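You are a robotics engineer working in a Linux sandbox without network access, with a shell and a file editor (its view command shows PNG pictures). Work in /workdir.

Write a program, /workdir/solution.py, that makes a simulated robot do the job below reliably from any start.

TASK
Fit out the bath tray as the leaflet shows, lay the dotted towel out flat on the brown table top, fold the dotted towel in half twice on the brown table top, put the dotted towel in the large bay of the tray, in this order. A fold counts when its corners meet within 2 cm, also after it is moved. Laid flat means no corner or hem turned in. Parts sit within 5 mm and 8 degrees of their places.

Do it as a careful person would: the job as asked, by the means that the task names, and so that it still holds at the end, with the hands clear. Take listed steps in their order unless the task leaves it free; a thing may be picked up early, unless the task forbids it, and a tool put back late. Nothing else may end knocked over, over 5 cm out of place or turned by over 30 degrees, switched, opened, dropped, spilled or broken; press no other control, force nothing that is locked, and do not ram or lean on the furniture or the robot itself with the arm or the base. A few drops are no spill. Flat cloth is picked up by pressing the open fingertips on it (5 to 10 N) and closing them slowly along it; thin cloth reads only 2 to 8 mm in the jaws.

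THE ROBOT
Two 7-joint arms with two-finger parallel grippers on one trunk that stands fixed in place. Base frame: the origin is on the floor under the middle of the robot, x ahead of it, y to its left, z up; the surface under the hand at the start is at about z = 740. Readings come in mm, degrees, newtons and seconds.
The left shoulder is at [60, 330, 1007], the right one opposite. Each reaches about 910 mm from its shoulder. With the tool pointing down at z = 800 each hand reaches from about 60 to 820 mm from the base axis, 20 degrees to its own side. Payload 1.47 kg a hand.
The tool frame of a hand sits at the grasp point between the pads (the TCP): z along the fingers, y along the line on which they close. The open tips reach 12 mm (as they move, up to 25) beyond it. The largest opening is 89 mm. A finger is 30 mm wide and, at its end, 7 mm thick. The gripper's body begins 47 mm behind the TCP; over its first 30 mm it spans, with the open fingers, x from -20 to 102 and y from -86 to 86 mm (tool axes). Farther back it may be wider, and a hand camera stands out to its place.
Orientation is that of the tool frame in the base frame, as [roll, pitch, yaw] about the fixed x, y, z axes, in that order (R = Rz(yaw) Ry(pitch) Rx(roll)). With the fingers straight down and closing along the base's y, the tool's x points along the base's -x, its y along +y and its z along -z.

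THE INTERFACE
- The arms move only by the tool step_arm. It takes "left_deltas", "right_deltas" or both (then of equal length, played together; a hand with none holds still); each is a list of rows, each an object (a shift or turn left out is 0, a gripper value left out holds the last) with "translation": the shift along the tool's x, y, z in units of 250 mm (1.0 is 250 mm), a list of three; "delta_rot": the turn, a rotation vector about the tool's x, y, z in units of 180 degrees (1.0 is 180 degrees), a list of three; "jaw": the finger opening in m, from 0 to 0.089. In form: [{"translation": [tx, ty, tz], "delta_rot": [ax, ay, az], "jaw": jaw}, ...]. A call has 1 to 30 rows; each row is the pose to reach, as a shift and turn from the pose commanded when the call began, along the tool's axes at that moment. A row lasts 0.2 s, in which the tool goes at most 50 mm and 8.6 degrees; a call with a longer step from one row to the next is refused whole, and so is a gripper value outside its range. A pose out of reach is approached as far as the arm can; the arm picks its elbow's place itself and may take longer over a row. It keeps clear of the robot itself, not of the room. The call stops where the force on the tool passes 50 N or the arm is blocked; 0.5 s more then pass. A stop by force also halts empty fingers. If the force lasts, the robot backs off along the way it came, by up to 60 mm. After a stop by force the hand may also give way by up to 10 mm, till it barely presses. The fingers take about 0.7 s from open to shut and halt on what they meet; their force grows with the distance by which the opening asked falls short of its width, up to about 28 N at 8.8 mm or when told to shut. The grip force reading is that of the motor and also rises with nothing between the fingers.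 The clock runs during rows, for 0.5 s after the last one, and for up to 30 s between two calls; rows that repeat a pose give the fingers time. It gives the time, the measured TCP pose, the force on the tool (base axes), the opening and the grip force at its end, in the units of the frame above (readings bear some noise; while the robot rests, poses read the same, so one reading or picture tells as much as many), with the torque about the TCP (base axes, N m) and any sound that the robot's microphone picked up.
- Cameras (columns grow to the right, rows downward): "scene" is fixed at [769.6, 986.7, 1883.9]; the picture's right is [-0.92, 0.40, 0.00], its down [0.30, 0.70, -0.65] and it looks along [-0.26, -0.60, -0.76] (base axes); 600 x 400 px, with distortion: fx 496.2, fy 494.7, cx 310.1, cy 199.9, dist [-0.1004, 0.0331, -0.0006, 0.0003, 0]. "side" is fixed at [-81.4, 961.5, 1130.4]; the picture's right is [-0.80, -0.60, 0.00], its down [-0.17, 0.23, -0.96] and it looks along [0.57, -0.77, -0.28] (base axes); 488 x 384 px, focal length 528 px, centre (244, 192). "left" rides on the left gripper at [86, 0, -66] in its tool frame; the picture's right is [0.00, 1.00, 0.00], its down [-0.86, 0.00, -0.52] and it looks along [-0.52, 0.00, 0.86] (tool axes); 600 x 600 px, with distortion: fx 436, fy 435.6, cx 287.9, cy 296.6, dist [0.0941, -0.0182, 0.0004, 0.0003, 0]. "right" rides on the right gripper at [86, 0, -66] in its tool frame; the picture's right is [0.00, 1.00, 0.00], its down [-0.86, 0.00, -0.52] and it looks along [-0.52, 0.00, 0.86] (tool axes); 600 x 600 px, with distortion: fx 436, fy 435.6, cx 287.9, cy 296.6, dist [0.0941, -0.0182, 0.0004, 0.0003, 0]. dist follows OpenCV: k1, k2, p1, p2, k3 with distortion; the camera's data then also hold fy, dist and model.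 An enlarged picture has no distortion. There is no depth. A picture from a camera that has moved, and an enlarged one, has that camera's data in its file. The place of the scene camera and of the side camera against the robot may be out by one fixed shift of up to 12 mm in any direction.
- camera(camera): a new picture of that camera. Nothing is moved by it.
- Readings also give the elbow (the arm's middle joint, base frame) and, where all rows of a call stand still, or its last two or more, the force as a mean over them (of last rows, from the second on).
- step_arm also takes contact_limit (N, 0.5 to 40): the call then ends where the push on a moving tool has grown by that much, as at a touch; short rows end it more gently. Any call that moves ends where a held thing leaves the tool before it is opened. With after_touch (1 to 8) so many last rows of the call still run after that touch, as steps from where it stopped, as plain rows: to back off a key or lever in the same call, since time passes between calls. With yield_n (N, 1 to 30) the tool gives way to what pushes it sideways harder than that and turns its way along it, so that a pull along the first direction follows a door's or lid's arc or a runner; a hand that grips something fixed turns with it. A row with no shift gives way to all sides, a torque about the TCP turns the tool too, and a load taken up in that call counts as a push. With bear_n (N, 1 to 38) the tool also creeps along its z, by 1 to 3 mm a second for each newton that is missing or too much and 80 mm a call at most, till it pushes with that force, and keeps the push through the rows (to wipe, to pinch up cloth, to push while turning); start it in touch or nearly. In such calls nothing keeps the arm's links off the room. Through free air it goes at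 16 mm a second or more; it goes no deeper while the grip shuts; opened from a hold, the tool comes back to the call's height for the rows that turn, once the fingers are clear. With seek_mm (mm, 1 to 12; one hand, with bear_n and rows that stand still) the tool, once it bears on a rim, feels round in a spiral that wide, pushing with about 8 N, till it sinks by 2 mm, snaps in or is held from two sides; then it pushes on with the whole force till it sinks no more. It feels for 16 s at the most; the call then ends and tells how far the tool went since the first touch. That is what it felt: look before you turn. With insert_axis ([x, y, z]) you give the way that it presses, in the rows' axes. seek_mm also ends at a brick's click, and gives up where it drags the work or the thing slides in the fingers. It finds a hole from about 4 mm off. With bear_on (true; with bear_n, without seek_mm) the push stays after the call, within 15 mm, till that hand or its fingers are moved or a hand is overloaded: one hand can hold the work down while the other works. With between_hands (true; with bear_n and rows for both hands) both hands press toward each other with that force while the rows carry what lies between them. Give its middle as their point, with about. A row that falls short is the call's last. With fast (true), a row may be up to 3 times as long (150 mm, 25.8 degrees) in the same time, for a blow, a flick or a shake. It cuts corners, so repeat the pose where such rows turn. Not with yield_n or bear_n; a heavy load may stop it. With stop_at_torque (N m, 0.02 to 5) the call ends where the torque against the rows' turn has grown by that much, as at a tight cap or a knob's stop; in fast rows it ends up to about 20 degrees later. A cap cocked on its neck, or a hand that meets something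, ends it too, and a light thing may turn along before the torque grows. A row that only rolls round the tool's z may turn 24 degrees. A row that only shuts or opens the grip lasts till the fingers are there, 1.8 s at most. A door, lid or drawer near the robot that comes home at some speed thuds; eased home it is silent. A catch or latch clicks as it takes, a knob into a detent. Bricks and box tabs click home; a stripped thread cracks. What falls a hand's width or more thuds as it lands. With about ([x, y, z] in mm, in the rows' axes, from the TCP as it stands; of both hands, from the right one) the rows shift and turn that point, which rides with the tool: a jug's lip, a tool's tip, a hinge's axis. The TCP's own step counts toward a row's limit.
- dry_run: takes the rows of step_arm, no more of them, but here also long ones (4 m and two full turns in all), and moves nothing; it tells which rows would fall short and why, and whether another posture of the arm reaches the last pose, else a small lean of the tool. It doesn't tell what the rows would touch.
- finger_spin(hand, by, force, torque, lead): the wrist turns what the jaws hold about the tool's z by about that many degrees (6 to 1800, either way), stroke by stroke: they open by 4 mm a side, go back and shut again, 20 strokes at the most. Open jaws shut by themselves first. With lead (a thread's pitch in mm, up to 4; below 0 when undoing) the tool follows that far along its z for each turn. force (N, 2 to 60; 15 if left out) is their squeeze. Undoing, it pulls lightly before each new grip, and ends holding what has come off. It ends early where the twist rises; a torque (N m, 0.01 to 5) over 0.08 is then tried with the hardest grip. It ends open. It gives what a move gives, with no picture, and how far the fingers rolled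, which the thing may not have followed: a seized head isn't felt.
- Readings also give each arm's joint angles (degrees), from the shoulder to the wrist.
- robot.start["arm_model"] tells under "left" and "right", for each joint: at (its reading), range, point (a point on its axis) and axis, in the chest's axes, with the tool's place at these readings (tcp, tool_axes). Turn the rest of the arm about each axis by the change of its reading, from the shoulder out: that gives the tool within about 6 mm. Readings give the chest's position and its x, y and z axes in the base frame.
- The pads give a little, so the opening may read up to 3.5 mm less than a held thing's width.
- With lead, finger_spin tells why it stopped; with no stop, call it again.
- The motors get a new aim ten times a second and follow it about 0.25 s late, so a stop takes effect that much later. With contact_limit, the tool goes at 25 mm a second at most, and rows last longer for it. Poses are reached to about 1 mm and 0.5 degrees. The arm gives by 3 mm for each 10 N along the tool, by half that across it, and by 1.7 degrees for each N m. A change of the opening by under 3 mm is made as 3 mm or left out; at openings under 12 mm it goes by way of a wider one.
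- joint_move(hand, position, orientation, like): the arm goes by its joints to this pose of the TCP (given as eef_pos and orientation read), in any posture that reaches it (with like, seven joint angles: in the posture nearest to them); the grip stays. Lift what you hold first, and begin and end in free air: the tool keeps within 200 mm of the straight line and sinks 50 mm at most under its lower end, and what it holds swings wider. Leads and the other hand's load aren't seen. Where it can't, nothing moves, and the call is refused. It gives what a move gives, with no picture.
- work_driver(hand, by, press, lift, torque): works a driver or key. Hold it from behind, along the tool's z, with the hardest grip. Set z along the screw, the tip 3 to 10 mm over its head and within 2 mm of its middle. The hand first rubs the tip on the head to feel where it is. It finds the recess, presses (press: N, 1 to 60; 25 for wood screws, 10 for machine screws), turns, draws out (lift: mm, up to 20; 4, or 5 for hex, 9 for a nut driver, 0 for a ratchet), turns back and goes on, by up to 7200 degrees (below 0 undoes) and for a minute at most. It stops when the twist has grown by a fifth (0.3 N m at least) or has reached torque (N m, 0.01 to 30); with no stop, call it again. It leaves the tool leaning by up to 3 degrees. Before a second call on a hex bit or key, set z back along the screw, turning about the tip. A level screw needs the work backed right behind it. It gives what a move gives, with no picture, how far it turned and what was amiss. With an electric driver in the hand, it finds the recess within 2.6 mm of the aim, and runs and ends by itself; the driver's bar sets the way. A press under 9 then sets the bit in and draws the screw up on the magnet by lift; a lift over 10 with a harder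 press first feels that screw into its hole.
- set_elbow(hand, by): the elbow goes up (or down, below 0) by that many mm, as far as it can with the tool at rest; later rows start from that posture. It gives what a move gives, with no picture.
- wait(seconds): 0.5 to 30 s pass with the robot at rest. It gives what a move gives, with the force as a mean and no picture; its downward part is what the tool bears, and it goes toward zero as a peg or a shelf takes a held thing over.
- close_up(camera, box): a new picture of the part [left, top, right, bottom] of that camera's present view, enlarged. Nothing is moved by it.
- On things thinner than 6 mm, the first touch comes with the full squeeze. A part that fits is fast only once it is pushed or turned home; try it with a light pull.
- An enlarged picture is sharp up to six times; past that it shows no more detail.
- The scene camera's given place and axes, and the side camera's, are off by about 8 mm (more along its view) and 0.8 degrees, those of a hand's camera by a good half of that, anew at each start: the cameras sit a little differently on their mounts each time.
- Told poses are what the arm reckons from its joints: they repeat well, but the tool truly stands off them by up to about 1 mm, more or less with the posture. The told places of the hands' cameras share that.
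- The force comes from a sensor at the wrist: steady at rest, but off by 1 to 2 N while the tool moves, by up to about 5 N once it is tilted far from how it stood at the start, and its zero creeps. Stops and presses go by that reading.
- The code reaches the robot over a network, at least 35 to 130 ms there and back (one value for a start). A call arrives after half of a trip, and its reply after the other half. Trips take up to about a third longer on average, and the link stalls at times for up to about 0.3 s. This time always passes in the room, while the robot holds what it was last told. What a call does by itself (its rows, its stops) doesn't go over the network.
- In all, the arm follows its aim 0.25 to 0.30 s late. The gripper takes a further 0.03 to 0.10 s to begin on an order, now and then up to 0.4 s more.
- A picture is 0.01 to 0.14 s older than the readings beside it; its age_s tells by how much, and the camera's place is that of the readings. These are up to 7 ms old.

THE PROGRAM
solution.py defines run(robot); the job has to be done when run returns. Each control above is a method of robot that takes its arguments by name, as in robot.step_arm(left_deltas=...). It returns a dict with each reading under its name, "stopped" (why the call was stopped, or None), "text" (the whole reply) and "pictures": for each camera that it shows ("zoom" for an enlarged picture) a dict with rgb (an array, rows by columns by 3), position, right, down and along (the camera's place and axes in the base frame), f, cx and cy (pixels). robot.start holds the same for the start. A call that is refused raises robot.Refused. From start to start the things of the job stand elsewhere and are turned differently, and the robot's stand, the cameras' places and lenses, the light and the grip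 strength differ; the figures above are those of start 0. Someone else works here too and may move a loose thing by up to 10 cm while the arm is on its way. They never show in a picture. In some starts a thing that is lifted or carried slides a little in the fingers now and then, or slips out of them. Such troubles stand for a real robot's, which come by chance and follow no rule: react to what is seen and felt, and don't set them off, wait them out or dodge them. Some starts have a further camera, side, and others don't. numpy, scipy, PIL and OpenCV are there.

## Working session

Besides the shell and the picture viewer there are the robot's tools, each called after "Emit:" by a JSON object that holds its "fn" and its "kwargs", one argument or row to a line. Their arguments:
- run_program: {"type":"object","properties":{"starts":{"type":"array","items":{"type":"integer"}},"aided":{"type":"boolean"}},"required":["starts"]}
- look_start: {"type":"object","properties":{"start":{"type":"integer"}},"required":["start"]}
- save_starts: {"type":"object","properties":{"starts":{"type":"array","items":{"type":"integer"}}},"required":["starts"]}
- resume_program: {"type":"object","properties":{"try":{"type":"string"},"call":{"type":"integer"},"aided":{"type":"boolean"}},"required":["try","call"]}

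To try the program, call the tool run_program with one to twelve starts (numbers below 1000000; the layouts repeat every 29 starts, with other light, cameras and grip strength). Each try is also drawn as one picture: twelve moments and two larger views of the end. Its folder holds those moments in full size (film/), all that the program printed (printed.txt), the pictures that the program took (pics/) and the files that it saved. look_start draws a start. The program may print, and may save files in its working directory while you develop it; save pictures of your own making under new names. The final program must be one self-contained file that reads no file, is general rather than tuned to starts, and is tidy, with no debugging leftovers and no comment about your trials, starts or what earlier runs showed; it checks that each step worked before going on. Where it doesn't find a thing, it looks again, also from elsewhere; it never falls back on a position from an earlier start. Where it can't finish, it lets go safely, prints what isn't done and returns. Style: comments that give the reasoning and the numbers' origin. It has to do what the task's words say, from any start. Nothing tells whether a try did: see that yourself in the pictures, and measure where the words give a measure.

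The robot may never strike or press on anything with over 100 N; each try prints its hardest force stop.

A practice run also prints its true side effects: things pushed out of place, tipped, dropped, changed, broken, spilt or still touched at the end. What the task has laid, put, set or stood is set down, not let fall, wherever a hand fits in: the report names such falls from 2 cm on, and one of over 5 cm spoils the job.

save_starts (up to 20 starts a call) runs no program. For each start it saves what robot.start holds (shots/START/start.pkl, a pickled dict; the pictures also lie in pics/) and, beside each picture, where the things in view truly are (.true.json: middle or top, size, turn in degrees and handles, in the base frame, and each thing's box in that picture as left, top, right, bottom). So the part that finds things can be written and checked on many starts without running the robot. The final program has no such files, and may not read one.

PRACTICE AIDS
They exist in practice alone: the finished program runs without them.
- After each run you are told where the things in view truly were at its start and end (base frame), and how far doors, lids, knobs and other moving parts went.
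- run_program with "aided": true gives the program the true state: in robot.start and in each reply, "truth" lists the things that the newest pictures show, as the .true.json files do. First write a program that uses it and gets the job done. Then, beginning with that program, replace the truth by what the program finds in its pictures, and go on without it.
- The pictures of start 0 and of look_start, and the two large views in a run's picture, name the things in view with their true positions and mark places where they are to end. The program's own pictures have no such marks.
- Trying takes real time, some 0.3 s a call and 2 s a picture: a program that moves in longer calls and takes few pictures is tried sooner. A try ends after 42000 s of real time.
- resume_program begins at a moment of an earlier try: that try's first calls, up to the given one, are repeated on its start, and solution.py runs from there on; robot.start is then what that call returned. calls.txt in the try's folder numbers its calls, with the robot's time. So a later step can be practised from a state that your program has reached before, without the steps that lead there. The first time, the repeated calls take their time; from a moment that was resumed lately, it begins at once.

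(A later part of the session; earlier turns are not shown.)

View /tmp/v/a.png

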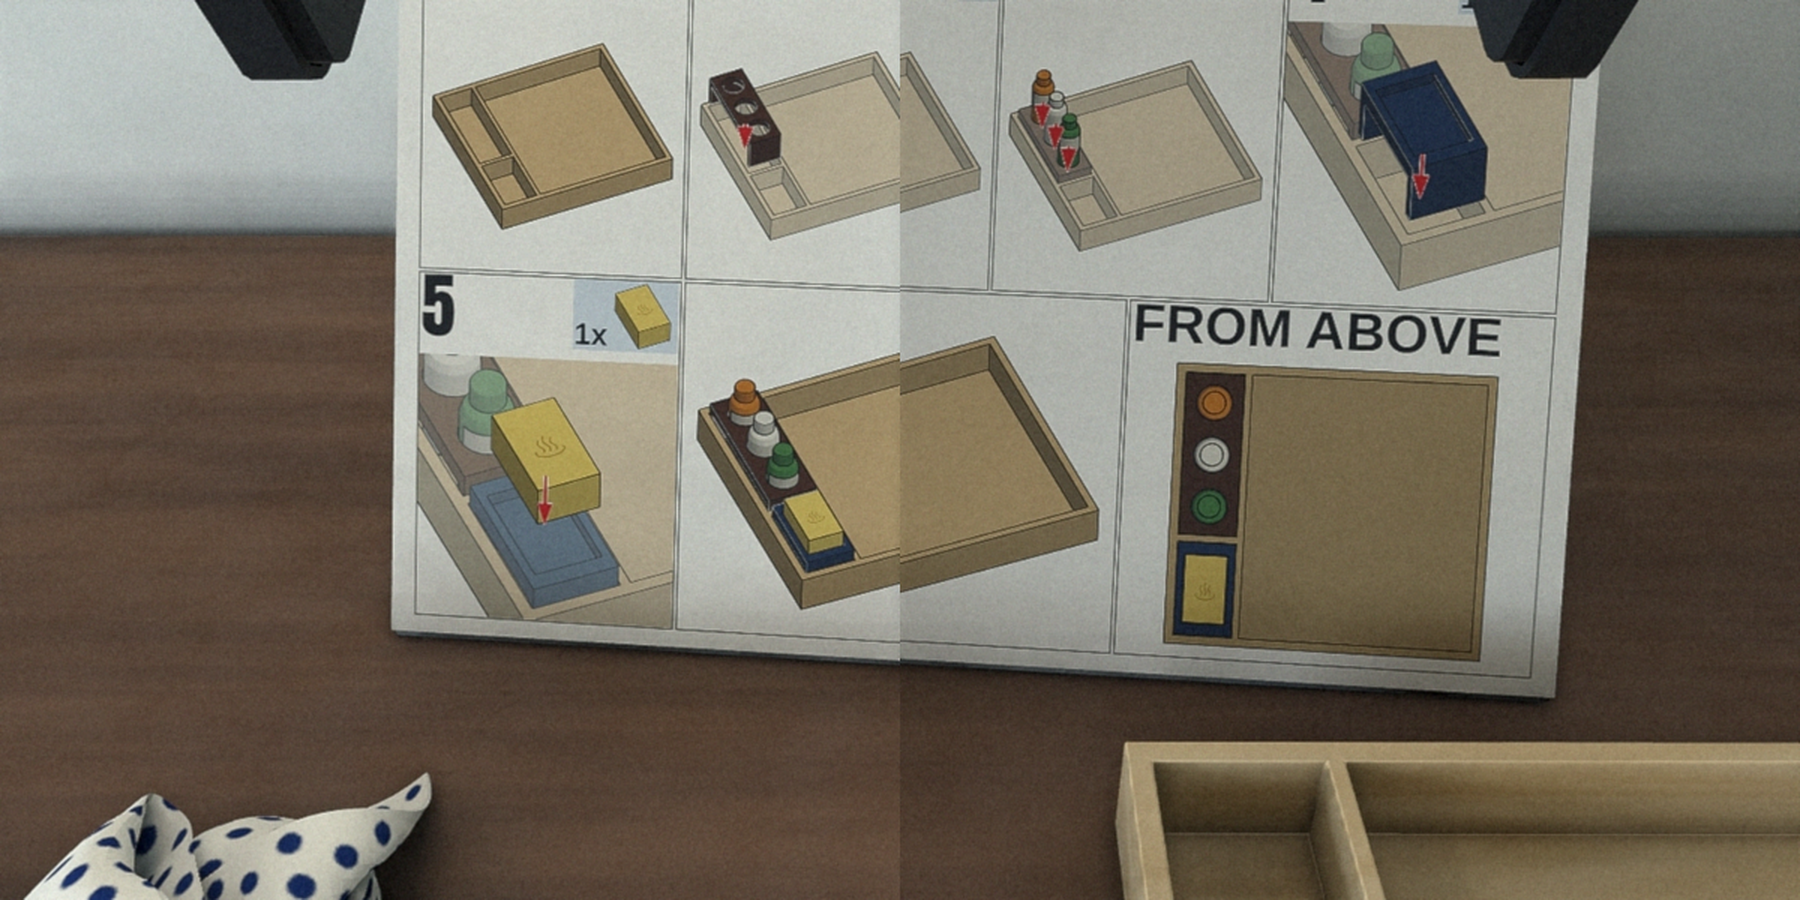

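View /tmp/v/b.png

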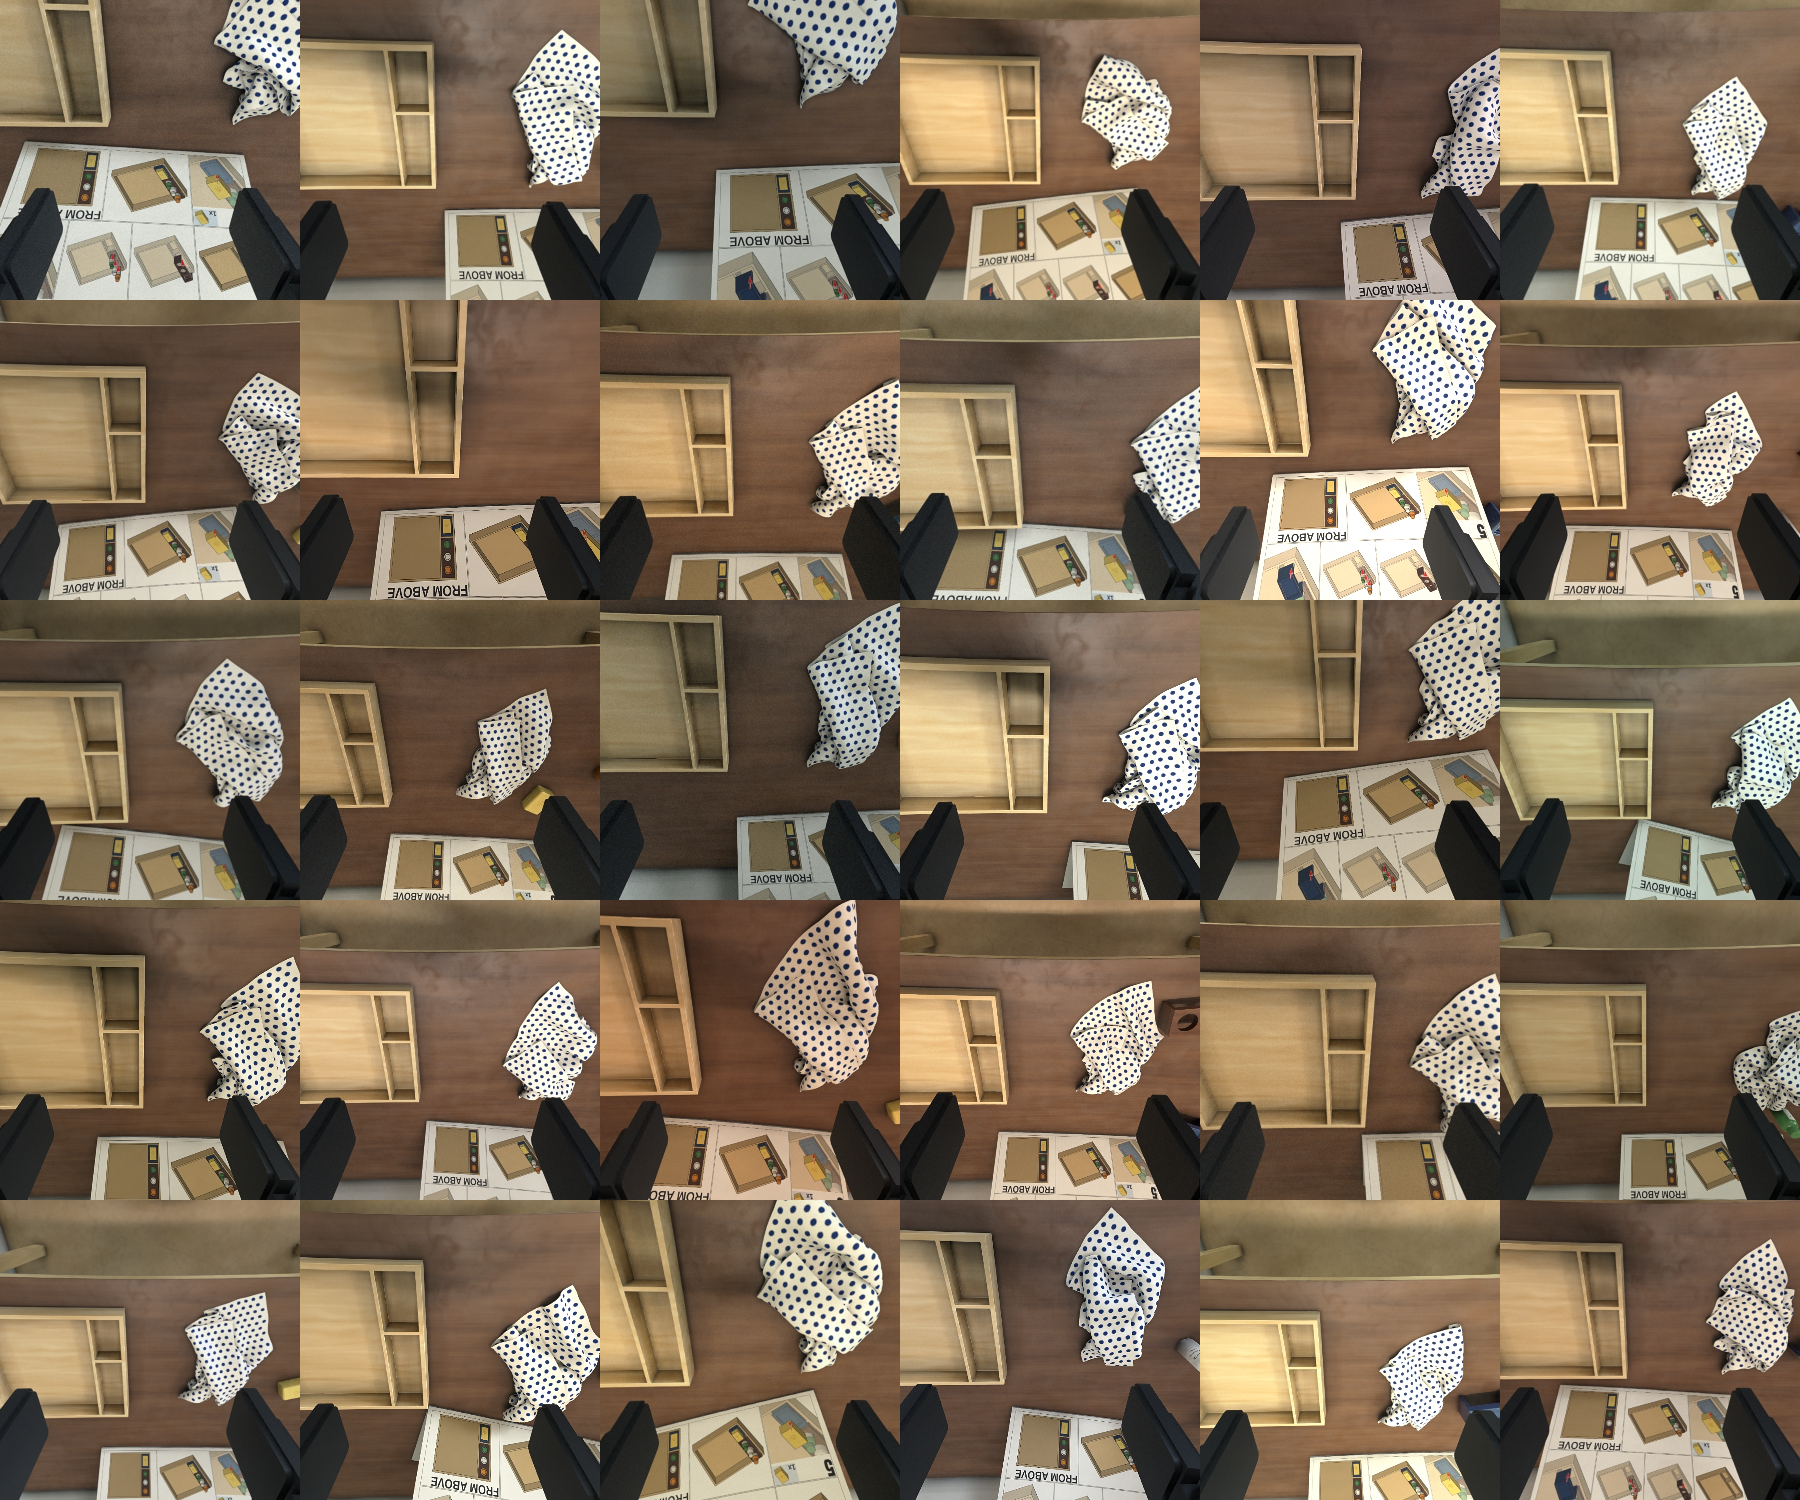

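```bash
mkdir -p /workdir/src /workdir/exp /workdir/tools && cd /workdir && cat > exp/lib0.py <<'E'
import numpy as np, time, os
from scipy.spatial.transform import Rotation as Rot
TABLE=740.0
DOWN=np.diag([-1.0,1.0,-1.0])
def orient(heading, lean=(0,0)):
    """heading: direction of the tool's -x; lean: degrees toward which the fingers point (base x,y)"""
    l=Rot.from_rotvec(np.radians([lean[1],-lean[0],0])).as_matrix()
    return l@Rot.from_euler('z',heading,degrees=True).as_matrix()@DOWN
def tip_len(w): return np.sqrt(55**2-(w/2-9)**2)-30
class Rig:
    def __init__(s,robot):
        s.robot=robot; s.state=robot.start; s.truth=robot.start.get('truth'); s.n=0
        if 'left_eef_pos' not in s.state: s.call('wait',seconds=0.5)
        s.t0=time.time()
    def call(s,name,**kw):
        r=getattr(s.robot,name)(**kw); s.n+=1
        if 'left_eef_pos' in r: s.state=r
        if r.get('truth'): s.truth=r['truth']
        if r.get('stopped'): print('  stopped:',r['stopped'])
        return r
    def thing(s,name):
        for t in s.truth:
            if name in t['name']: return t
    def pos(s,h): return np.array(s.state[h+'_eef_pos'])
    def rot(s,h): return Rot.from_euler('xyz',s.state[h+'_orientation'],degrees=True).as_matrix()
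    def width(s,h): return s.state[h+'_gripper_width']
    def force(s,h): return np.array(s.state[h+'_contact_force'])
    def pose(s,h):
        R=s.rot(h); z=R[:,2]; a=np.degrees(np.arccos(np.clip(-z[2],-1,1))); n=np.hypot(z[0],z[1])
        lean=z[:2]/n*a if n>1e-9 else np.zeros(2)
        M=orient(0,lean).T@R
        x=-(DOWN@M)[:,0]; hd=np.degrees(np.arctan2(x[1],x[0]))
        p=s.pos(h); sg=1 if h=='left' else -1
        b=np.degrees(np.arctan2(p[1]-sg*330,p[0]-60))
        want=b+sg*(s.state[h+'_joint angles'][6]+180)
        hd+=360*np.round((want-hd)/360)
        return np.array([*p,hd,*lean])
    def rows(s,h,poses,jaws):
        p0,R0=s.pos(h),s.rot(h); out=[]
        for q,j in zip(poses,jaws):
            row={'translation':[float(v) for v in R0.T@(q[:3]-p0)/250],'delta_rot':[float(v) for v in Rot.from_matrix(R0.T@orient(q[3],q[4:])).as_rotvec()/np.pi]}
            if j is not None: row['jaw']=float(j)/1000
            out.append(row)
        return out
    def play(s,paths,jaws=None,**kw):
        n=len(next(iter(paths.values()))); jaws=jaws or {}
        for i in range(0,n,30):
            a={h+'_deltas':s.rows(h,p[i:i+30],jaws.get(h,[None]*n)[i:i+30]) for h,p in paths.items()}
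            r=s.call('step_arm',**a,**kw)
            if r['stopped']: break
        return r
    def move(s,step=40,turn=7.5,jaw=None,opts={},**goals):
        ways={}
        for h,g in goals.items():
            cur=s.pose(h); w=[cur]
            for q in (g if np.ndim(g[0]) else [g]):
                c=w[-1].copy(); c[:len(q)]=q; w.append(c)
            ways[h]=w
        paths={h:[] for h in ways}
        for i in range(len(next(iter(ways.values())))-1):
            n=1
            for w in ways.values():
                d=w[i+1]-w[i]; n=max(n,int(np.ceil(np.linalg.norm(d[:3])/step)),int(np.ceil((abs(d[3])+np.linalg.norm(d[4:]))/turn)))
            for h,w in ways.items(): paths[h]+=[w[i]+(w[i+1]-w[i])*k/n for k in range(1,n+1)]
        jaws={h:[jaw]*len(p) for h,p in paths.items()}
        return s.play(paths,jaws,**opts)
    def jaw(s,hs,w,n=1):
        hs=[hs] if isinstance(hs,str) else hs
        a={h+'_deltas':[{'jaw':float(v)/1000} for v in np.linspace(min(s.width(h),89),w,n+1)[1:]] for h in hs}
        return s.call('step_arm',**a)
    def show(s,tag,*hs):
        print(f'[{s.n}] {tag} t={s.state["time_s"]} real={time.time()-s.t0:.0f}')
        for h in hs: print('   ',h,np.round(s.pose(h),1).tolist(),'F',s.force(h).tolist(),'w',s.width(h),'g',s.state[h+'_finger_force'],'q',s.state[h+'_joint angles'])
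        t=s.thing('towel') if s.truth else None
        if t: print('    towel',t['own_corners'],t['lies_open'],t['top_z'], {k:v for k,v in t.items() if k not in ('own_corners','lies_open','top_z','name','box','corners','centre')})
    def pinch(s,h,xy,heading,w=40,lean=(0,0),z=TABLE,force=7,above=60):
        zt=orient(heading,lean)[:,2]; tip=np.array([xy[0],xy[1],z]); p=tip-zt*tip_len(w)
        s.move(**{h:[*(p+[0,0,above]),heading,*lean]},jaw=w)
        s.move(**{h:[*(p+[0,0,12]),heading,*lean]})
        s.move(**{h:[*(p+[0,0,-6]),heading,*lean]},step=3,opts=dict(contact_limit=4))
        s.show('touch',h)
        s.call('step_arm',**{h+'_deltas':[{'jaw':w/1000}]*3+[{'jaw':float(v)/1000} for v in np.linspace(w,0,9)[1:]]+[{'jaw':0.0}]},bear_n=force)
        s.show('pinched',h)
E
cat > /tmp/e.py <<'E'
def run(robot):
    print(os.getcwd(), os.listdir('.'), os.path.exists('/workdir/exp/lib0.py'))
    g=Rig(robot)
    c=np.array(g.thing('towel')['own_corners']); m=np.array(g.thing('towel')['centre'])
    g.move(left=[400,400,1100,30])
    d=(m-c[3])[:2]; d/=np.linalg.norm(d)
    g.move(right=[c[3][0]+60,c[3][1],950,0]); g.call('camera',camera='right')
    g.pinch('right',c[3][:2]+d*22,0,w=40)
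    g.call('camera',camera='right')
    p=g.pos('right')
    g.move(right=p+[0,0,100],step=25); g.call('camera',camera='right');g.call('camera',camera='side'); g.show('lift','right')
    g.move(right=[480,0,1100],step=30); g.call('camera',camera='side'); g.show('lift','right')
    g.move(right=[480,0,1330,0,30,20],step=30); g.call('camera',camera='side');g.call('camera',camera='scene'); g.call('camera',camera='right'); g.show('lift','right')
    g.call('wait',seconds=2); g.call('camera',camera='side'); g.show('wait','right')
E
cat exp/lib0.py /tmp/e.py > solution.py
cat > tools/sheet.py <<'E'
#!/usr/bin/env python3
"""sheet.py out cols cellw files..."""
import sys,os
from PIL import Image,ImageDraw
out,cols,w=sys.argv[1],int(sys.argv[2]),int(sys.argv[3]); fs=sys.argv[4:]
ims=[Image.open(f).convert('RGB') for f in fs]
h=max(int(i.height*w/i.width) for i in ims)
S=Image.new('RGB',(cols*w,h*((len(ims)+cols-1)//cols)))
for k,(i,f) in enumerate(zip(ims,fs)):
    i=i.resize((w,int(i.height*w/i.width)),Image.LANCZOS); d=ImageDraw.Draw(i)
    p=f.split('/'); t=(p[1]+' ' if p[0]=='runs' else '')+os.path.basename(f)[:-4]
    d.rectangle([0,0,6*len(t)+4,12],fill=(0,0,0)); d.text((2,0),t,fill=(255,255,0))
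    S.paste(i,(k%cols*w,k//cols*h))
S.save(out)
E
chmod +x tools/sheet.py
```

```text
(no output)
```

Emit:
{"fn": "run_program", "kwargs": {
  "starts": [18,3,26],
  "aided": true
}}

```text
start 18: the program ran to its end; ended at 24 s after 19 calls; force stops 0; side effects: none; picture: runs/004_start18/film.png
truly, at the start (base frame, mm): bottle stand middle [439.0, 316.0, 765.0], turned -89.0 degrees; small shampoo bottle middle [423.0, 465.0, 785.0], turned 150.0 degrees; small conditioner bottle middle [429.0, 242.0, 785.0], turned 57.0 degrees; small body wash bottle middle [496.0, 414.0, 785.0], turned 30.0 degrees; blue soap dish middle [663.0, 318.0, 765.0], turned 67.0 degrees; yuzu soap middle [728.0, 462.0, 753.0], turned -159.0 degrees; dotted towel middle [564.0, 29.0, 760.0], its own corners [[571.0, 30.0, 741.0], [669.0, -25.0, 746.0], [464.0, 15.0, 760.0], [398.0, 48.0, 741.0]], 23% lying open; brown table top top [690.0, 0.0, 740.0], turned -90.0 degrees; large bay of the tray top [525.0, -330.0, 746.0], turned -90.0 degrees; cypress bath tray middle [525.0, -300.0, 761.0], turned -90.0 degrees
truly, at the end (base frame, mm): bottle stand middle [439.0, 316.0, 765.0], turned -89.0 degrees; small shampoo bottle middle [423.0, 465.0, 785.0], turned 150.0 degrees; small conditioner bottle middle [429.0, 242.0, 785.0], turned 57.0 degrees; small body wash bottle middle [496.0, 414.0, 785.0], turned 30.0 degrees; blue soap dish middle [663.0, 318.0, 765.0], turned 67.0 degrees; yuzu soap middle [728.0, 462.0, 753.0], turned -159.0 degrees; dotted towel middle [563.0, 30.0, 759.0], its own corners [[571.0, 30.0, 741.0], [669.0, -25.0, 746.0], [464.0, 13.0, 761.0], [389.0, 54.0, 741.0]], 24% lying open; brown table top top [690.0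, 0.0, 740.0], turned -90.0 degrees; large bay of the tray top [525.0, -330.0, 746.0], turned -90.0 degrees
/workdir/runs/004_start18 ['.link', 'solution.py', 'printed.txt', 'pics'] True
  stopped: stopped in row 6 (right hand): the force on the tool changed by as much as was asked; the commanded pose now lies on the row's line, as far along as the tool got
[6] touch t=9.1 real=29
    right [420.1, 46.2, 766.1, -0.1, 0.0, 0.0] F [0.2, 0.0, 1.2] w 40.0 g 0.2 q [83.7, 34.6, -39.4, 115.2, 32.9, 41.6, -156.0]
    towel [[571.0, 30.0, 741.0], [669.0, -25.0, 746.0], [464.0, 15.0, 759.0], [398.0, 48.0, 741.0]] 0.23 807.0 {}
[7] pinched t=13.9 real=79
    right [421.0, 47.3, 765.8, 0.2, 0.1, 0.2] F [-1.0, -1.5, 7.8] w 0.0 g 23.0 q [83.2, 34.5, -38.9, 115.1, 32.6, 41.3, -156.2]
    towel [[571.0, 30.0, 741.0], [669.0, -25.0, 746.0], [464.0, 13.0, 762.0], [395.0, 49.0, 741.0]] 0.22 806.0 {}
[11] lift t=15.5 real=96
    right [419.7, 46.5, 861.9, 0.3, -0.0, 0.1] F [-0.2, 0.2, 0.0] w 0.0 g 23.3 q [89.2, 23.4, -46.8, 113.3, 21.6, 52.1, -149.1]
    towel [[571.0, 30.0, 741.0], [669.0, -25.0, 746.0], [464.0, 13.0, 761.0], [389.0, 54.0, 741.0]] 0.24 806.0 {}
[13] lift t=18.1 real=103
    right [479.6, 0.2, 1099.8, 0.3, -0.0, 0.1] F [0.0, 0.2, -0.3] w 0.0 g 22.2 q [80.4, 17.8, -52.7, 79.9, 14.1, 89.2, -151.5]
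    towel [[571.0, 30.0, 741.0], [669.0, -25.0, 746.0], [464.0, 13.0, 761.0], [389.0, 54.0, 741.0]] 0.24 806.0 {}
[17] lift t=20.5 real=116
    right [479.9, 0.9, 1329.6, -0.2, 29.7, 19.7] F [1.0, 1.5, -0.7] w 0.0 g 22.0 q [95.6, -7.3, -49.1, 75.6, -12.7, 74.0, -135.2]
    towel [[571.0, 30.0, 741.0], [669.0, -25.0, 746.0], [464.0, 13.0, 761.0], [389.0, 54.0, 741.0]] 0.24 806.0 {}
[19] wait t=23.4 real=123
    right [480.1, -0.0, 1330.5, -0.2, 30.2, 20.0] F [1.1, 1.2, -0.2] w 0.0 g 23.2 q [95.6, -8.0, -48.6, 76.4, -13.5, 73.3, -134.7]
    towel [[571.0, 30.0, 741.0], [669.0, -25.0, 746.0], [464.0, 13.0, 761.0], [389.0, 54.0, 741.0]] 0.24 806.0 {}

start 3: the program ran to its end; ended at 27 s after 19 calls; force stops 0; side effects: tenugui is still touched; picture: runs/004_start3/film.png
truly, at the start (base frame, mm): bottle stand middle [371.0, 367.0, 765.0], turned 0.0 degrees; small shampoo bottle middle [577.0, 270.0, 785.0], turned 5.0 degrees; small conditioner bottle middle [598.0, 370.0, 785.0], turned 101.0 degrees; small body wash bottle middle [439.0, 326.0, 785.0], turned 166.0 degrees; blue soap dish middle [579.0, 184.0, 765.0], turned 110.0 degrees; yuzu soap middle [670.0, 406.0, 753.0], turned 116.0 degrees; dotted towel middle [523.0, -21.0, 762.0], its own corners [[533.0, -8.0, 741.0], [640.0, -30.0, 746.0], [456.0, -50.0, 767.0], [397.0, -94.0, 741.0]], 21% lying open; brown table top top [690.0, -50.0, 740.0], turned -90.0 degrees; large bay of the tray top [525.0, -380.0, 746.0], turned -90.0 degrees; cypress bath tray middle [525.0, -350.0, 761.0], turned -90.0 degrees
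truly, at the end (base frame, mm): bottle stand middle [371.0, 367.0, 765.0], turned 0.0 degrees; small shampoo bottle middle [577.0, 270.0, 785.0], turned 5.0 degrees; small conditioner bottle middle [598.0, 370.0, 785.0], turned 101.0 degrees; small body wash bottle middle [439.0, 326.0, 785.0], turned 166.0 degrees; blue soap dish middle [579.0, 184.0, 765.0], turned 110.0 degrees; yuzu soap middle [670.0, 406.0, 753.0], turned 116.0 degrees; dotted towel middle [512.0, 15.0, 1111.0], its own corners [[519.0, 6.0, 956.0], [545.0, 65.0, 881.0], [534.0, -37.0, 1081.0], [467.0, 15.0, 1268.0]], 11% lying open; brown table top top [690.0, -50.0, 740.0], turned -90.0 degrees; large bay of the tray top [525.0, -380.0, 746.0], turned -90.0 degrees
/workdir/runs/004_start3 ['.link', 'solution.py', 'printed.txt', 'pics'] True
  stopped: stopped in row 6 (right hand): the force on the tool changed by as much as was asked; the commanded pose now lies on the row's line, as far along as the tool got
[6] touch t=8.8 real=34
    right [416.1, -81.9, 765.8, -0.0, 0.1, 0.0] F [0.0, 0.1, 1.1] w 40.0 g 0.4 q [83.2, 22.3, -46.3, 135.2, 30.5, 32.7, -167.2]
    towel [[533.0, -8.0, 741.0], [640.0, -30.0, 746.0], [450.0, -73.0, 758.0], [366.0, -72.0, 741.0]] 0.22 802.0 {}
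[7] pinched t=17.0 real=130
    right [417.9, -81.3, 766.4, 0.1, 0.2, 0.2] F [-0.1, -0.3, 8.8] w 3.7 g 2.9 q [82.5, 22.2, -45.7, 135.0, 30.3, 32.5, -167.2]
    towel [[532.0, -8.0, 741.0], [640.0, -30.0, 746.0], [455.0, -80.0, 745.0], [368.0, -85.0, 750.0]] 0.21 803.0 {}
[11] lift t=18.6 real=150
    right [416.6, -82.6, 863.0, 0.1, 0.1, 0.0] F [-0.2, 0.3, -0.2] w 2.1 g 26.7 q [92.9, 3.3, -58.3, 133.5, 4.0, 44.7, -148.3]
    towel [[532.0, -9.0, 742.0], [640.0, -30.0, 747.0], [476.0, -92.0, 798.0], [371.0, -80.0, 826.0]] 0.19 849.0 {}
[13] lift t=21.3 real=171
    right [480.3, -0.1, 1099.7, -0.0, -0.1, -0.0] F [0.3, 0.4, -0.2] w 2.1 g 27.1 q [82.8, 19.2, -56.7, 79.5, 16.1, 89.7, -152.5]
    towel [[493.0, 30.0, 741.0], [572.0, -51.0, 741.0], [498.0, -22.0, 972.0], [437.0, -1.0, 1049.0]] 0.09 1086.0 {}
[17] lift t=23.6 real=194
    right [480.5, -1.5, 1330.5, -0.0, 30.0, 19.9] F [-0.6, 0.2, 0.5] w 2.3 g 27.0 q [102.1, -9.0, -53.7, 76.0, -15.3, 74.0, -134.1]
    towel [[507.0, 9.0, 956.0], [547.0, 68.0, 882.0], [529.0, -33.0, 1080.0], [467.0, 15.0, 1268.0]] 0.11 1327.0 {}
[19] wait t=26.6 real=214
    right [480.3, -1.1, 1330.3, 0.1, 29.9, 20.1] F [-0.9, 0.5, 0.6] w 2.3 g 27.0 q [102.1, -9.1, -53.7, 76.1, -15.3, 73.9, -134.1]
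    towel [[519.0, 6.0, 956.0], [545.0, 65.0, 881.0], [534.0, -37.0, 1081.0], [467.0, 15.0, 1268.0]] 0.11 1327.0 {}

start 26: the program ran to its end; ended at 24 s after 19 calls; force stops 0; side effects: tenugui is still touched; picture: runs/004_start26/film.png
truly, at the start (base frame, mm): bottle stand middle [401.0, 242.0, 765.0], turned -117.0 degrees; small shampoo bottle middle [460.0, 375.0, 785.0], turned 163.0 degrees; small conditioner bottle middle [631.0, 419.0, 785.0], turned 152.0 degrees; small body wash bottle middle [619.0, 313.0, 785.0], turned 110.0 degrees; blue soap dish middle [450.0, 474.0, 765.0], turned -14.0 degrees; yuzu soap middle [536.0, 279.0, 753.0], turned 129.0 degrees; dotted towel middle [477.0, 4.0, 762.0], its own corners [[489.0, 9.0, 741.0], [602.0, -14.0, 752.0], [402.0, -54.0, 767.0], [342.0, -68.0, 741.0]], 21% lying open; brown table top top [640.0, -50.0, 740.0], turned -90.0 degrees; large bay of the tray top [475.0, -380.0, 746.0], turned -90.0 degrees; cypress bath tray middle [475.0, -350.0, 761.0], turned -90.0 degrees; leaflet middle [804.0, -154.0, 873.0], turned -72.0 degrees
truly, at the end (base frame, mm): bottle stand middle [401.0, 242.0, 765.0], turned -117.0 degrees; small shampoo bottle middle [460.0, 375.0, 785.0], turned 163.0 degrees; small conditioner bottle middle [631.0, 419.0, 785.0], turned 152.0 degrees; small body wash bottle middle [619.0, 313.0, 785.0], turned 110.0 degrees; blue soap dish middle [450.0, 474.0, 765.0], turned -14.0 degrees; yuzu soap middle [536.0, 279.0, 753.0], turned 129.0 degrees; dotted towel middle [519.0, 7.0, 1109.0], its own corners [[461.0, 61.0, 937.0], [606.0, -36.0, 901.0], [468.0, -58.0, 1124.0], [479.0, 4.0, 1274.0]], 11% lying open; brown table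 top top [640.0, -50.0, 740.0], turned -90.0 degrees; large bay of the tray top [475.0, -380.0, 746.0], turned -90.0 degrees
/workdir/runs/004_start26 ['.link', 'solution.py', 'printed.txt', 'pics'] True
  stopped: stopped in row 5 (right hand): the force on the tool changed by as much as was asked; the commanded pose now lies on the row's line, as far along as the tool got
[6] touch t=6.9 real=29
    right [361.5, -57.4, 766.9, -0.3, 0.0, 0.1] F [-0.4, 0.4, 1.3] w 40.3 g 0.1 q [41.2, 10.9, 0.9, 142.4, -0.3, 26.6, -137.4]
    towel [[489.0, 9.0, 741.0], [602.0, -14.0, 752.0], [403.0, -57.0, 767.0], [352.0, -70.0, 741.0]] 0.22 799.0 {}
[7] pinched t=14.9 real=114
    right [362.6, -56.1, 767.4, -0.1, 0.2, 0.1] F [-0.2, -0.4, 6.2] w 3.0 g 6.0 q [41.0, 11.0, 1.1, 142.1, -0.6, 26.7, -137.3]
    towel [[489.0, 9.0, 741.0], [601.0, -13.0, 752.0], [407.0, -65.0, 767.0], [355.0, -75.0, 741.0]] 0.21 798.0 {}
[11] lift t=16.4 real=133
    right [361.5, -57.7, 864.6, -0.0, 0.1, 0.0] F [0.3, -0.1, -0.4] w 2.7 g 4.7 q [40.1, -3.3, 2.0, 139.1, 0.0, 44.2, -137.9]
    towel [[489.0, 9.0, 741.0], [601.0, -13.0, 752.0], [421.0, -79.0, 802.0], [338.0, -67.0, 815.0]] 0.21 850.0 {}
[13] lift t=18.9 real=154
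    right [481.0, -0.6, 1099.5, -0.0, -0.0, -0.1] F [0.2, 0.1, -0.2] w 2.7 g 4.9 q [36.9, 12.2, 1.4, 80.0, -0.4, 87.8, -141.7]
    towel [[491.0, 12.0, 741.0], [598.0, -25.0, 745.0], [468.0, -107.0, 893.0], [457.0, -12.0, 1051.0]] 0.1 1085.0 {}
[17] lift t=21.2 real=173
    right [479.9, -0.3, 1328.7, -0.2, 30.1, 20.1] F [-0.6, 0.1, -0.6] w 2.7 g 5.4 q [36.1, -5.2, 3.1, 77.1, -3.2, 72.1, -140.4]
    towel [[463.0, 71.0, 939.0], [595.0, -29.0, 898.0], [470.0, -57.0, 1123.0], [479.0, 5.0, 1274.0]] 0.11 1329.0 {}
[19] wait t=24.0 real=192
    right [479.4, -0.8, 1330.0, -0.3, 30.2, 20.1] F [-0.4, -0.1, -0.7] w 2.7 g 4.9 q [36.1, -5.2, 3.1, 77.0, -3.2, 72.2, -140.5]
    towel [[461.0, 61.0, 937.0], [606.0, -36.0, 901.0], [468.0, -58.0, 1123.0], [479.0, 4.0, 1274.0]] 0.11 1329.0 {}
```

```bash
cd /workdir; ls runs; for d in $(ls -d runs/* | tail -3); do cat $d/printed.txt; done
```

```text
003_start0
004_start18
004_start26
004_start3
/workdir/runs/004_start18 ['.link', 'solution.py', 'printed.txt', 'pics'] True
  stopped: stopped in row 6 (right hand): the force on the tool changed by as much as was asked; the commanded pose now lies on the row's line, as far along as the tool got
[6] touch t=9.1 real=29
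    right [420.1, 46.2, 766.1, -0.1, 0.0, 0.0] F [0.2, 0.0, 1.2] w 40.0 g 0.2 q [83.7, 34.6, -39.4, 115.2, 32.9, 41.6, -156.0]
    towel [[571.0, 30.0, 741.0], [669.0, -25.0, 746.0], [464.0, 15.0, 759.0], [398.0, 48.0, 741.0]] 0.23 807.0 {}
[7] pinched t=13.9 real=79
    right [421.0, 47.3, 765.8, 0.2, 0.1, 0.2] F [-1.0, -1.5, 7.8] w 0.0 g 23.0 q [83.2, 34.5, -38.9, 115.1, 32.6, 41.3, -156.2]
    towel [[571.0, 30.0, 741.0], [669.0, -25.0, 746.0], [464.0, 13.0, 762.0], [395.0, 49.0, 741.0]] 0.22 806.0 {}
[11] lift t=15.5 real=96
    right [419.7, 46.5, 861.9, 0.3, -0.0, 0.1] F [-0.2, 0.2, 0.0] w 0.0 g 23.3 q [89.2, 23.4, -46.8, 113.3, 21.6, 52.1, -149.1]
    towel [[571.0, 30.0, 741.0], [669.0, -25.0, 746.0], [464.0, 13.0, 761.0], [389.0, 54.0, 741.0]] 0.24 806.0 {}
[13] lift t=18.1 real=103
    right [479.6, 0.2, 1099.8, 0.3, -0.0, 0.1] F [0.0, 0.2, -0.3] w 0.0 g 22.2 q [80.4, 17.8, -52.7, 79.9, 14.1, 89.2, -151.5]
    towel [[571.0, 30.0, 741.0], [669.0, -25.0, 746.0], [464.0, 13.0, 761.0], [389.0, 54.0, 741.0]] 0.24 806.0 {}
[17] lift t=20.5 real=116
    right [479.9, 0.9, 1329.6, -0.2, 29.7, 19.7] F [1.0, 1.5, -0.7] w 0.0 g 22.0 q [95.6, -7.3, -49.1, 75.6, -12.7, 74.0, -135.2]
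    towel [[571.0, 30.0, 741.0], [669.0, -25.0, 746.0], [464.0, 13.0, 761.0], [389.0, 54.0, 741.0]] 0.24 806.0 {}
[19] wait t=23.4 real=123
    right [480.1, -0.0, 1330.5, -0.2, 30.2, 20.0] F [1.1, 1.2, -0.2] w 0.0 g 23.2 q [95.6, -8.0, -48.6, 76.4, -13.5, 73.3, -134.7]
    towel [[571.0, 30.0, 741.0], [669.0, -25.0, 746.0], [464.0, 13.0, 761.0], [389.0, 54.0, 741.0]] 0.24 806.0 {}
/workdir/runs/004_start26 ['.link', 'solution.py', 'printed.txt', 'pics'] True
  stopped: stopped in row 5 (right hand): the force on the tool changed by as much as was asked; the commanded pose now lies on the row's line, as far along as the tool got
[6] touch t=6.9 real=29
    right [361.5, -57.4, 766.9, -0.3, 0.0, 0.1] F [-0.4, 0.4, 1.3] w 40.3 g 0.1 q [41.2, 10.9, 0.9, 142.4, -0.3, 26.6, -137.4]
    towel [[489.0, 9.0, 741.0], [602.0, -14.0, 752.0], [403.0, -57.0, 767.0], [352.0, -70.0, 741.0]] 0.22 799.0 {}
[7] pinched t=14.9 real=114
    right [362.6, -56.1, 767.4, -0.1, 0.2, 0.1] F [-0.2, -0.4, 6.2] w 3.0 g 6.0 q [41.0, 11.0, 1.1, 142.1, -0.6, 26.7, -137.3]
    towel [[489.0, 9.0, 741.0], [601.0, -13.0, 752.0], [407.0, -65.0, 767.0], [355.0, -75.0, 741.0]] 0.21 798.0 {}
[11] lift t=16.4 real=133
    right [361.5, -57.7, 864.6, -0.0, 0.1, 0.0] F [0.3, -0.1, -0.4] w 2.7 g 4.7 q [40.1, -3.3, 2.0, 139.1, 0.0, 44.2, -137.9]
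    towel [[489.0, 9.0, 741.0], [601.0, -13.0, 752.0], [421.0, -79.0, 802.0], [338.0, -67.0, 815.0]] 0.21 850.0 {}
[13] lift t=18.9 real=154
    right [481.0, -0.6, 1099.5, -0.0, -0.0, -0.1] F [0.2, 0.1, -0.2] w 2.7 g 4.9 q [36.9, 12.2, 1.4, 80.0, -0.4, 87.8, -141.7]
    towel [[491.0, 12.0, 741.0], [598.0, -25.0, 745.0], [468.0, -107.0, 893.0], [457.0, -12.0, 1051.0]] 0.1 1085.0 {}
[17] lift t=21.2 real=173
    right [479.9, -0.3, 1328.7, -0.2, 30.1, 20.1] F [-0.6, 0.1, -0.6] w 2.7 g 5.4 q [36.1, -5.2, 3.1, 77.1, -3.2, 72.1, -140.4]
    towel [[463.0, 71.0, 939.0], [595.0, -29.0, 898.0], [470.0, -57.0, 1123.0], [479.0, 5.0, 1274.0]] 0.11 1329.0 {}
[19] wait t=24.0 real=192
    right [479.4, -0.8, 1330.0, -0.3, 30.2, 20.1] F [-0.4, -0.1, -0.7] w 2.7 g 4.9 q [36.1, -5.2, 3.1, 77.0, -3.2, 72.2, -140.5]
    towel [[461.0, 61.0, 937.0], [606.0, -36.0, 901.0], [468.0, -58.0, 1123.0], [479.0, 4.0, 1274.0]] 0.11 1329.0 {}
/workdir/runs/004_start3 ['.link', 'solution.py', 'printed.txt', 'pics'] True
  stopped: stopped in row 6 (right hand): the force on the tool changed by as much as was asked; the commanded pose now lies on the row's line, as far along as the tool got
[6] touch t=8.8 real=34
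    right [416.1, -81.9, 765.8, -0.0, 0.1, 0.0] F [0.0, 0.1, 1.1] w 40.0 g 0.4 q [83.2, 22.3, -46.3, 135.2, 30.5, 32.7, -167.2]
    towel [[533.0, -8.0, 741.0], [640.0, -30.0, 746.0], [450.0, -73.0, 758.0], [366.0, -72.0, 741.0]] 0.22 802.0 {}
[7] pinched t=17.0 real=130
    right [417.9, -81.3, 766.4, 0.1, 0.2, 0.2] F [-0.1, -0.3, 8.8] w 3.7 g 2.9 q [82.5, 22.2, -45.7, 135.0, 30.3, 32.5, -167.2]
    towel [[532.0, -8.0, 741.0], [640.0, -30.0, 746.0], [455.0, -80.0, 745.0], [368.0, -85.0, 750.0]] 0.21 803.0 {}
[11] lift t=18.6 real=150
    right [416.6, -82.6, 863.0, 0.1, 0.1, 0.0] F [-0.2, 0.3, -0.2] w 2.1 g 26.7 q [92.9, 3.3, -58.3, 133.5, 4.0, 44.7, -148.3]
    towel [[532.0, -9.0, 742.0], [640.0, -30.0, 747.0], [476.0, -92.0, 798.0], [371.0, -80.0, 826.0]] 0.19 849.0 {}
[13] lift t=21.3 real=171
    right [480.3, -0.1, 1099.7, -0.0, -0.1, -0.0] F [0.3, 0.4, -0.2] w 2.1 g 27.1 q [82.8, 19.2, -56.7, 79.5, 16.1, 89.7, -152.5]
    towel [[493.0, 30.0, 741.0], [572.0, -51.0, 741.0], [498.0, -22.0, 972.0], [437.0, -1.0, 1049.0]] 0.09 1086.0 {}
[17] lift t=23.6 real=194
    right [480.5, -1.5, 1330.5, -0.0, 30.0, 19.9] F [-0.6, 0.2, 0.5] w 2.3 g 27.0 q [102.1, -9.0, -53.7, 76.0, -15.3, 74.0, -134.1]
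    towel [[507.0, 9.0, 956.0], [547.0, 68.0, 882.0], [529.0, -33.0, 1080.0], [467.0, 15.0, 1268.0]] 0.11 1327.0 {}
[19] wait t=26.6 real=214
    right [480.3, -1.1, 1330.3, 0.1, 29.9, 20.1] F [-0.9, 0.5, 0.6] w 2.3 g 27.0 q [102.1, -9.1, -53.7, 76.1, -15.3, 73.9, -134.1]
    towel [[519.0, 6.0, 956.0], [545.0, 65.0, 881.0], [534.0, -37.0, 1081.0], [467.0, 15.0, 1268.0]] 0.11 1327.0 {}
```

```bash
cd /workdir; tools/sheet.py /tmp/v/a.png 5 380 $(for s in 18 3 26; do d=runs/004_start$s/pics; echo $d/003_right.png $d/008_right.png $d/010_right.png $d/013_side.png $d/019_side.png; done)
```

```text
Traceback (most recent call last):
  File "/workdir/tools/sheet.py", line 6, in <module>
    ims=[Image.open(f).convert('RGB') for f in fs]
         ~~~~~~~~~~^^^
FileNotFoundError: [Errno 2] No such file or directory: 'runs/004_start18/pics/008_right.png'
```

View /tmp/v/a.png

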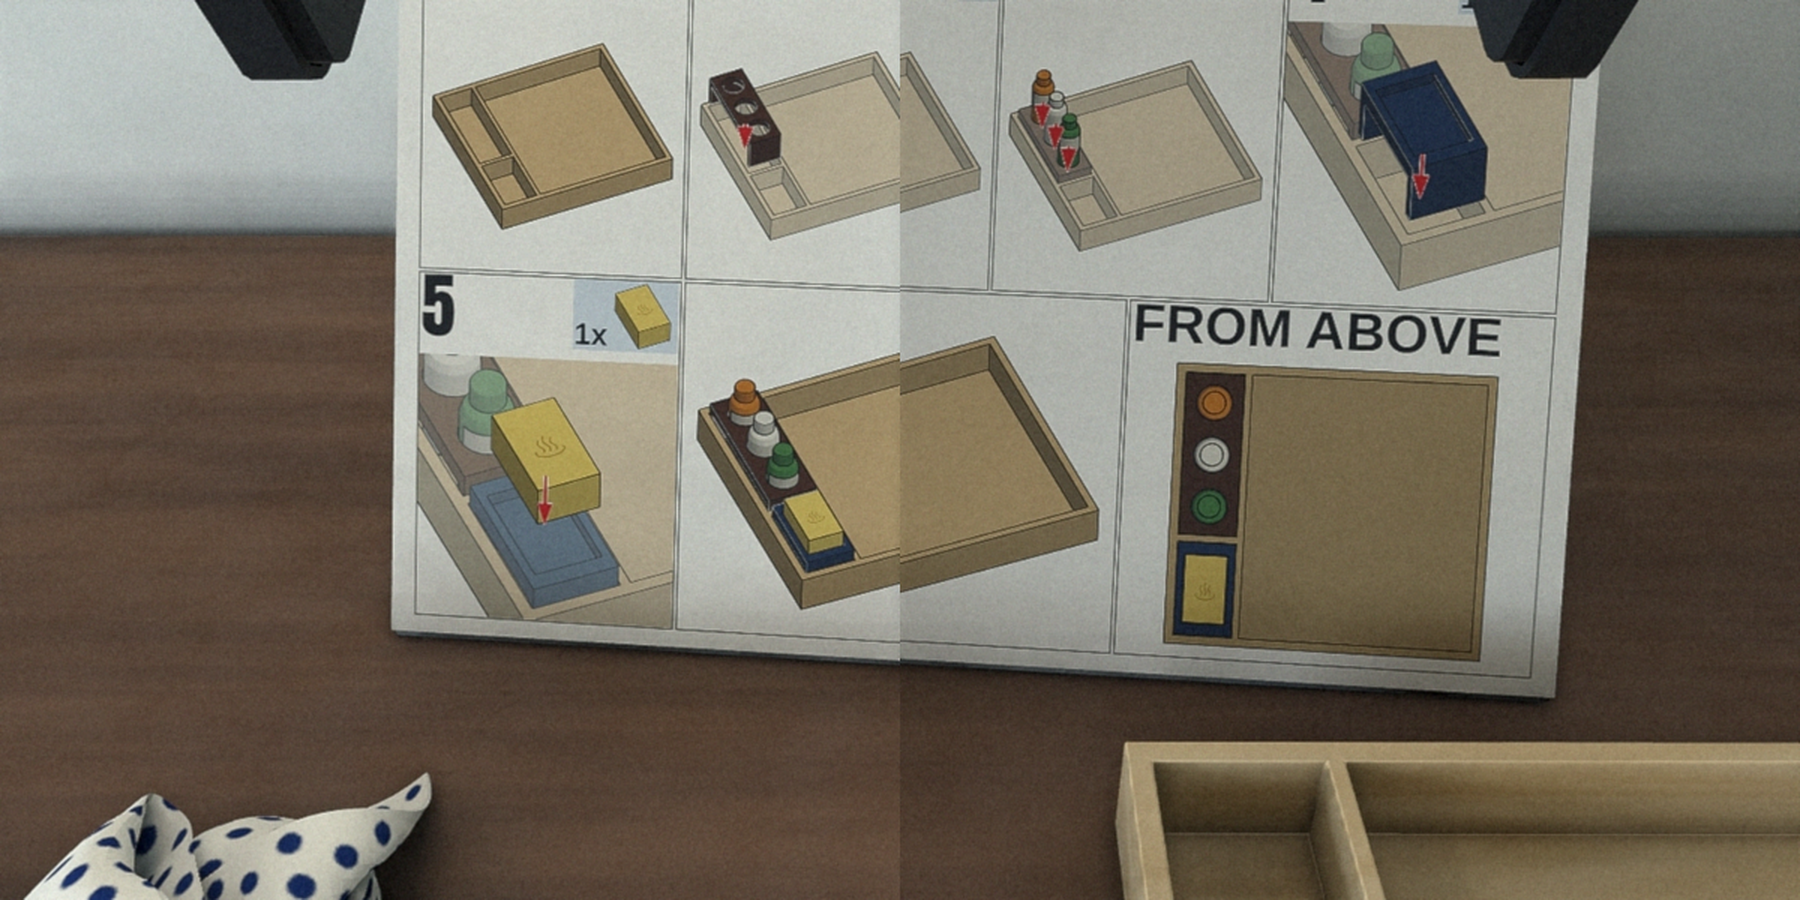

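```bash
cd /workdir; ls runs/004_start18/pics/*.png | xargs -n1 basename | tr '\n' ' '; tools/sheet.py /tmp/v/a.png 5 380 $(for s in 18 3 26; do d=runs/004_start$s/pics; ls $d/*_right.png | sed -n '2,4p';  ls $d/*_side.png | sed -n '3p;5p'; done)
```

```text
000_left.png 000_right.png 000_scene.png 000_side.png 003_right.png 010_right.png 012_right.png 013_side.png 015_side.png 018_side.png 019_scene.png 020_right.png 022_side.png 
```

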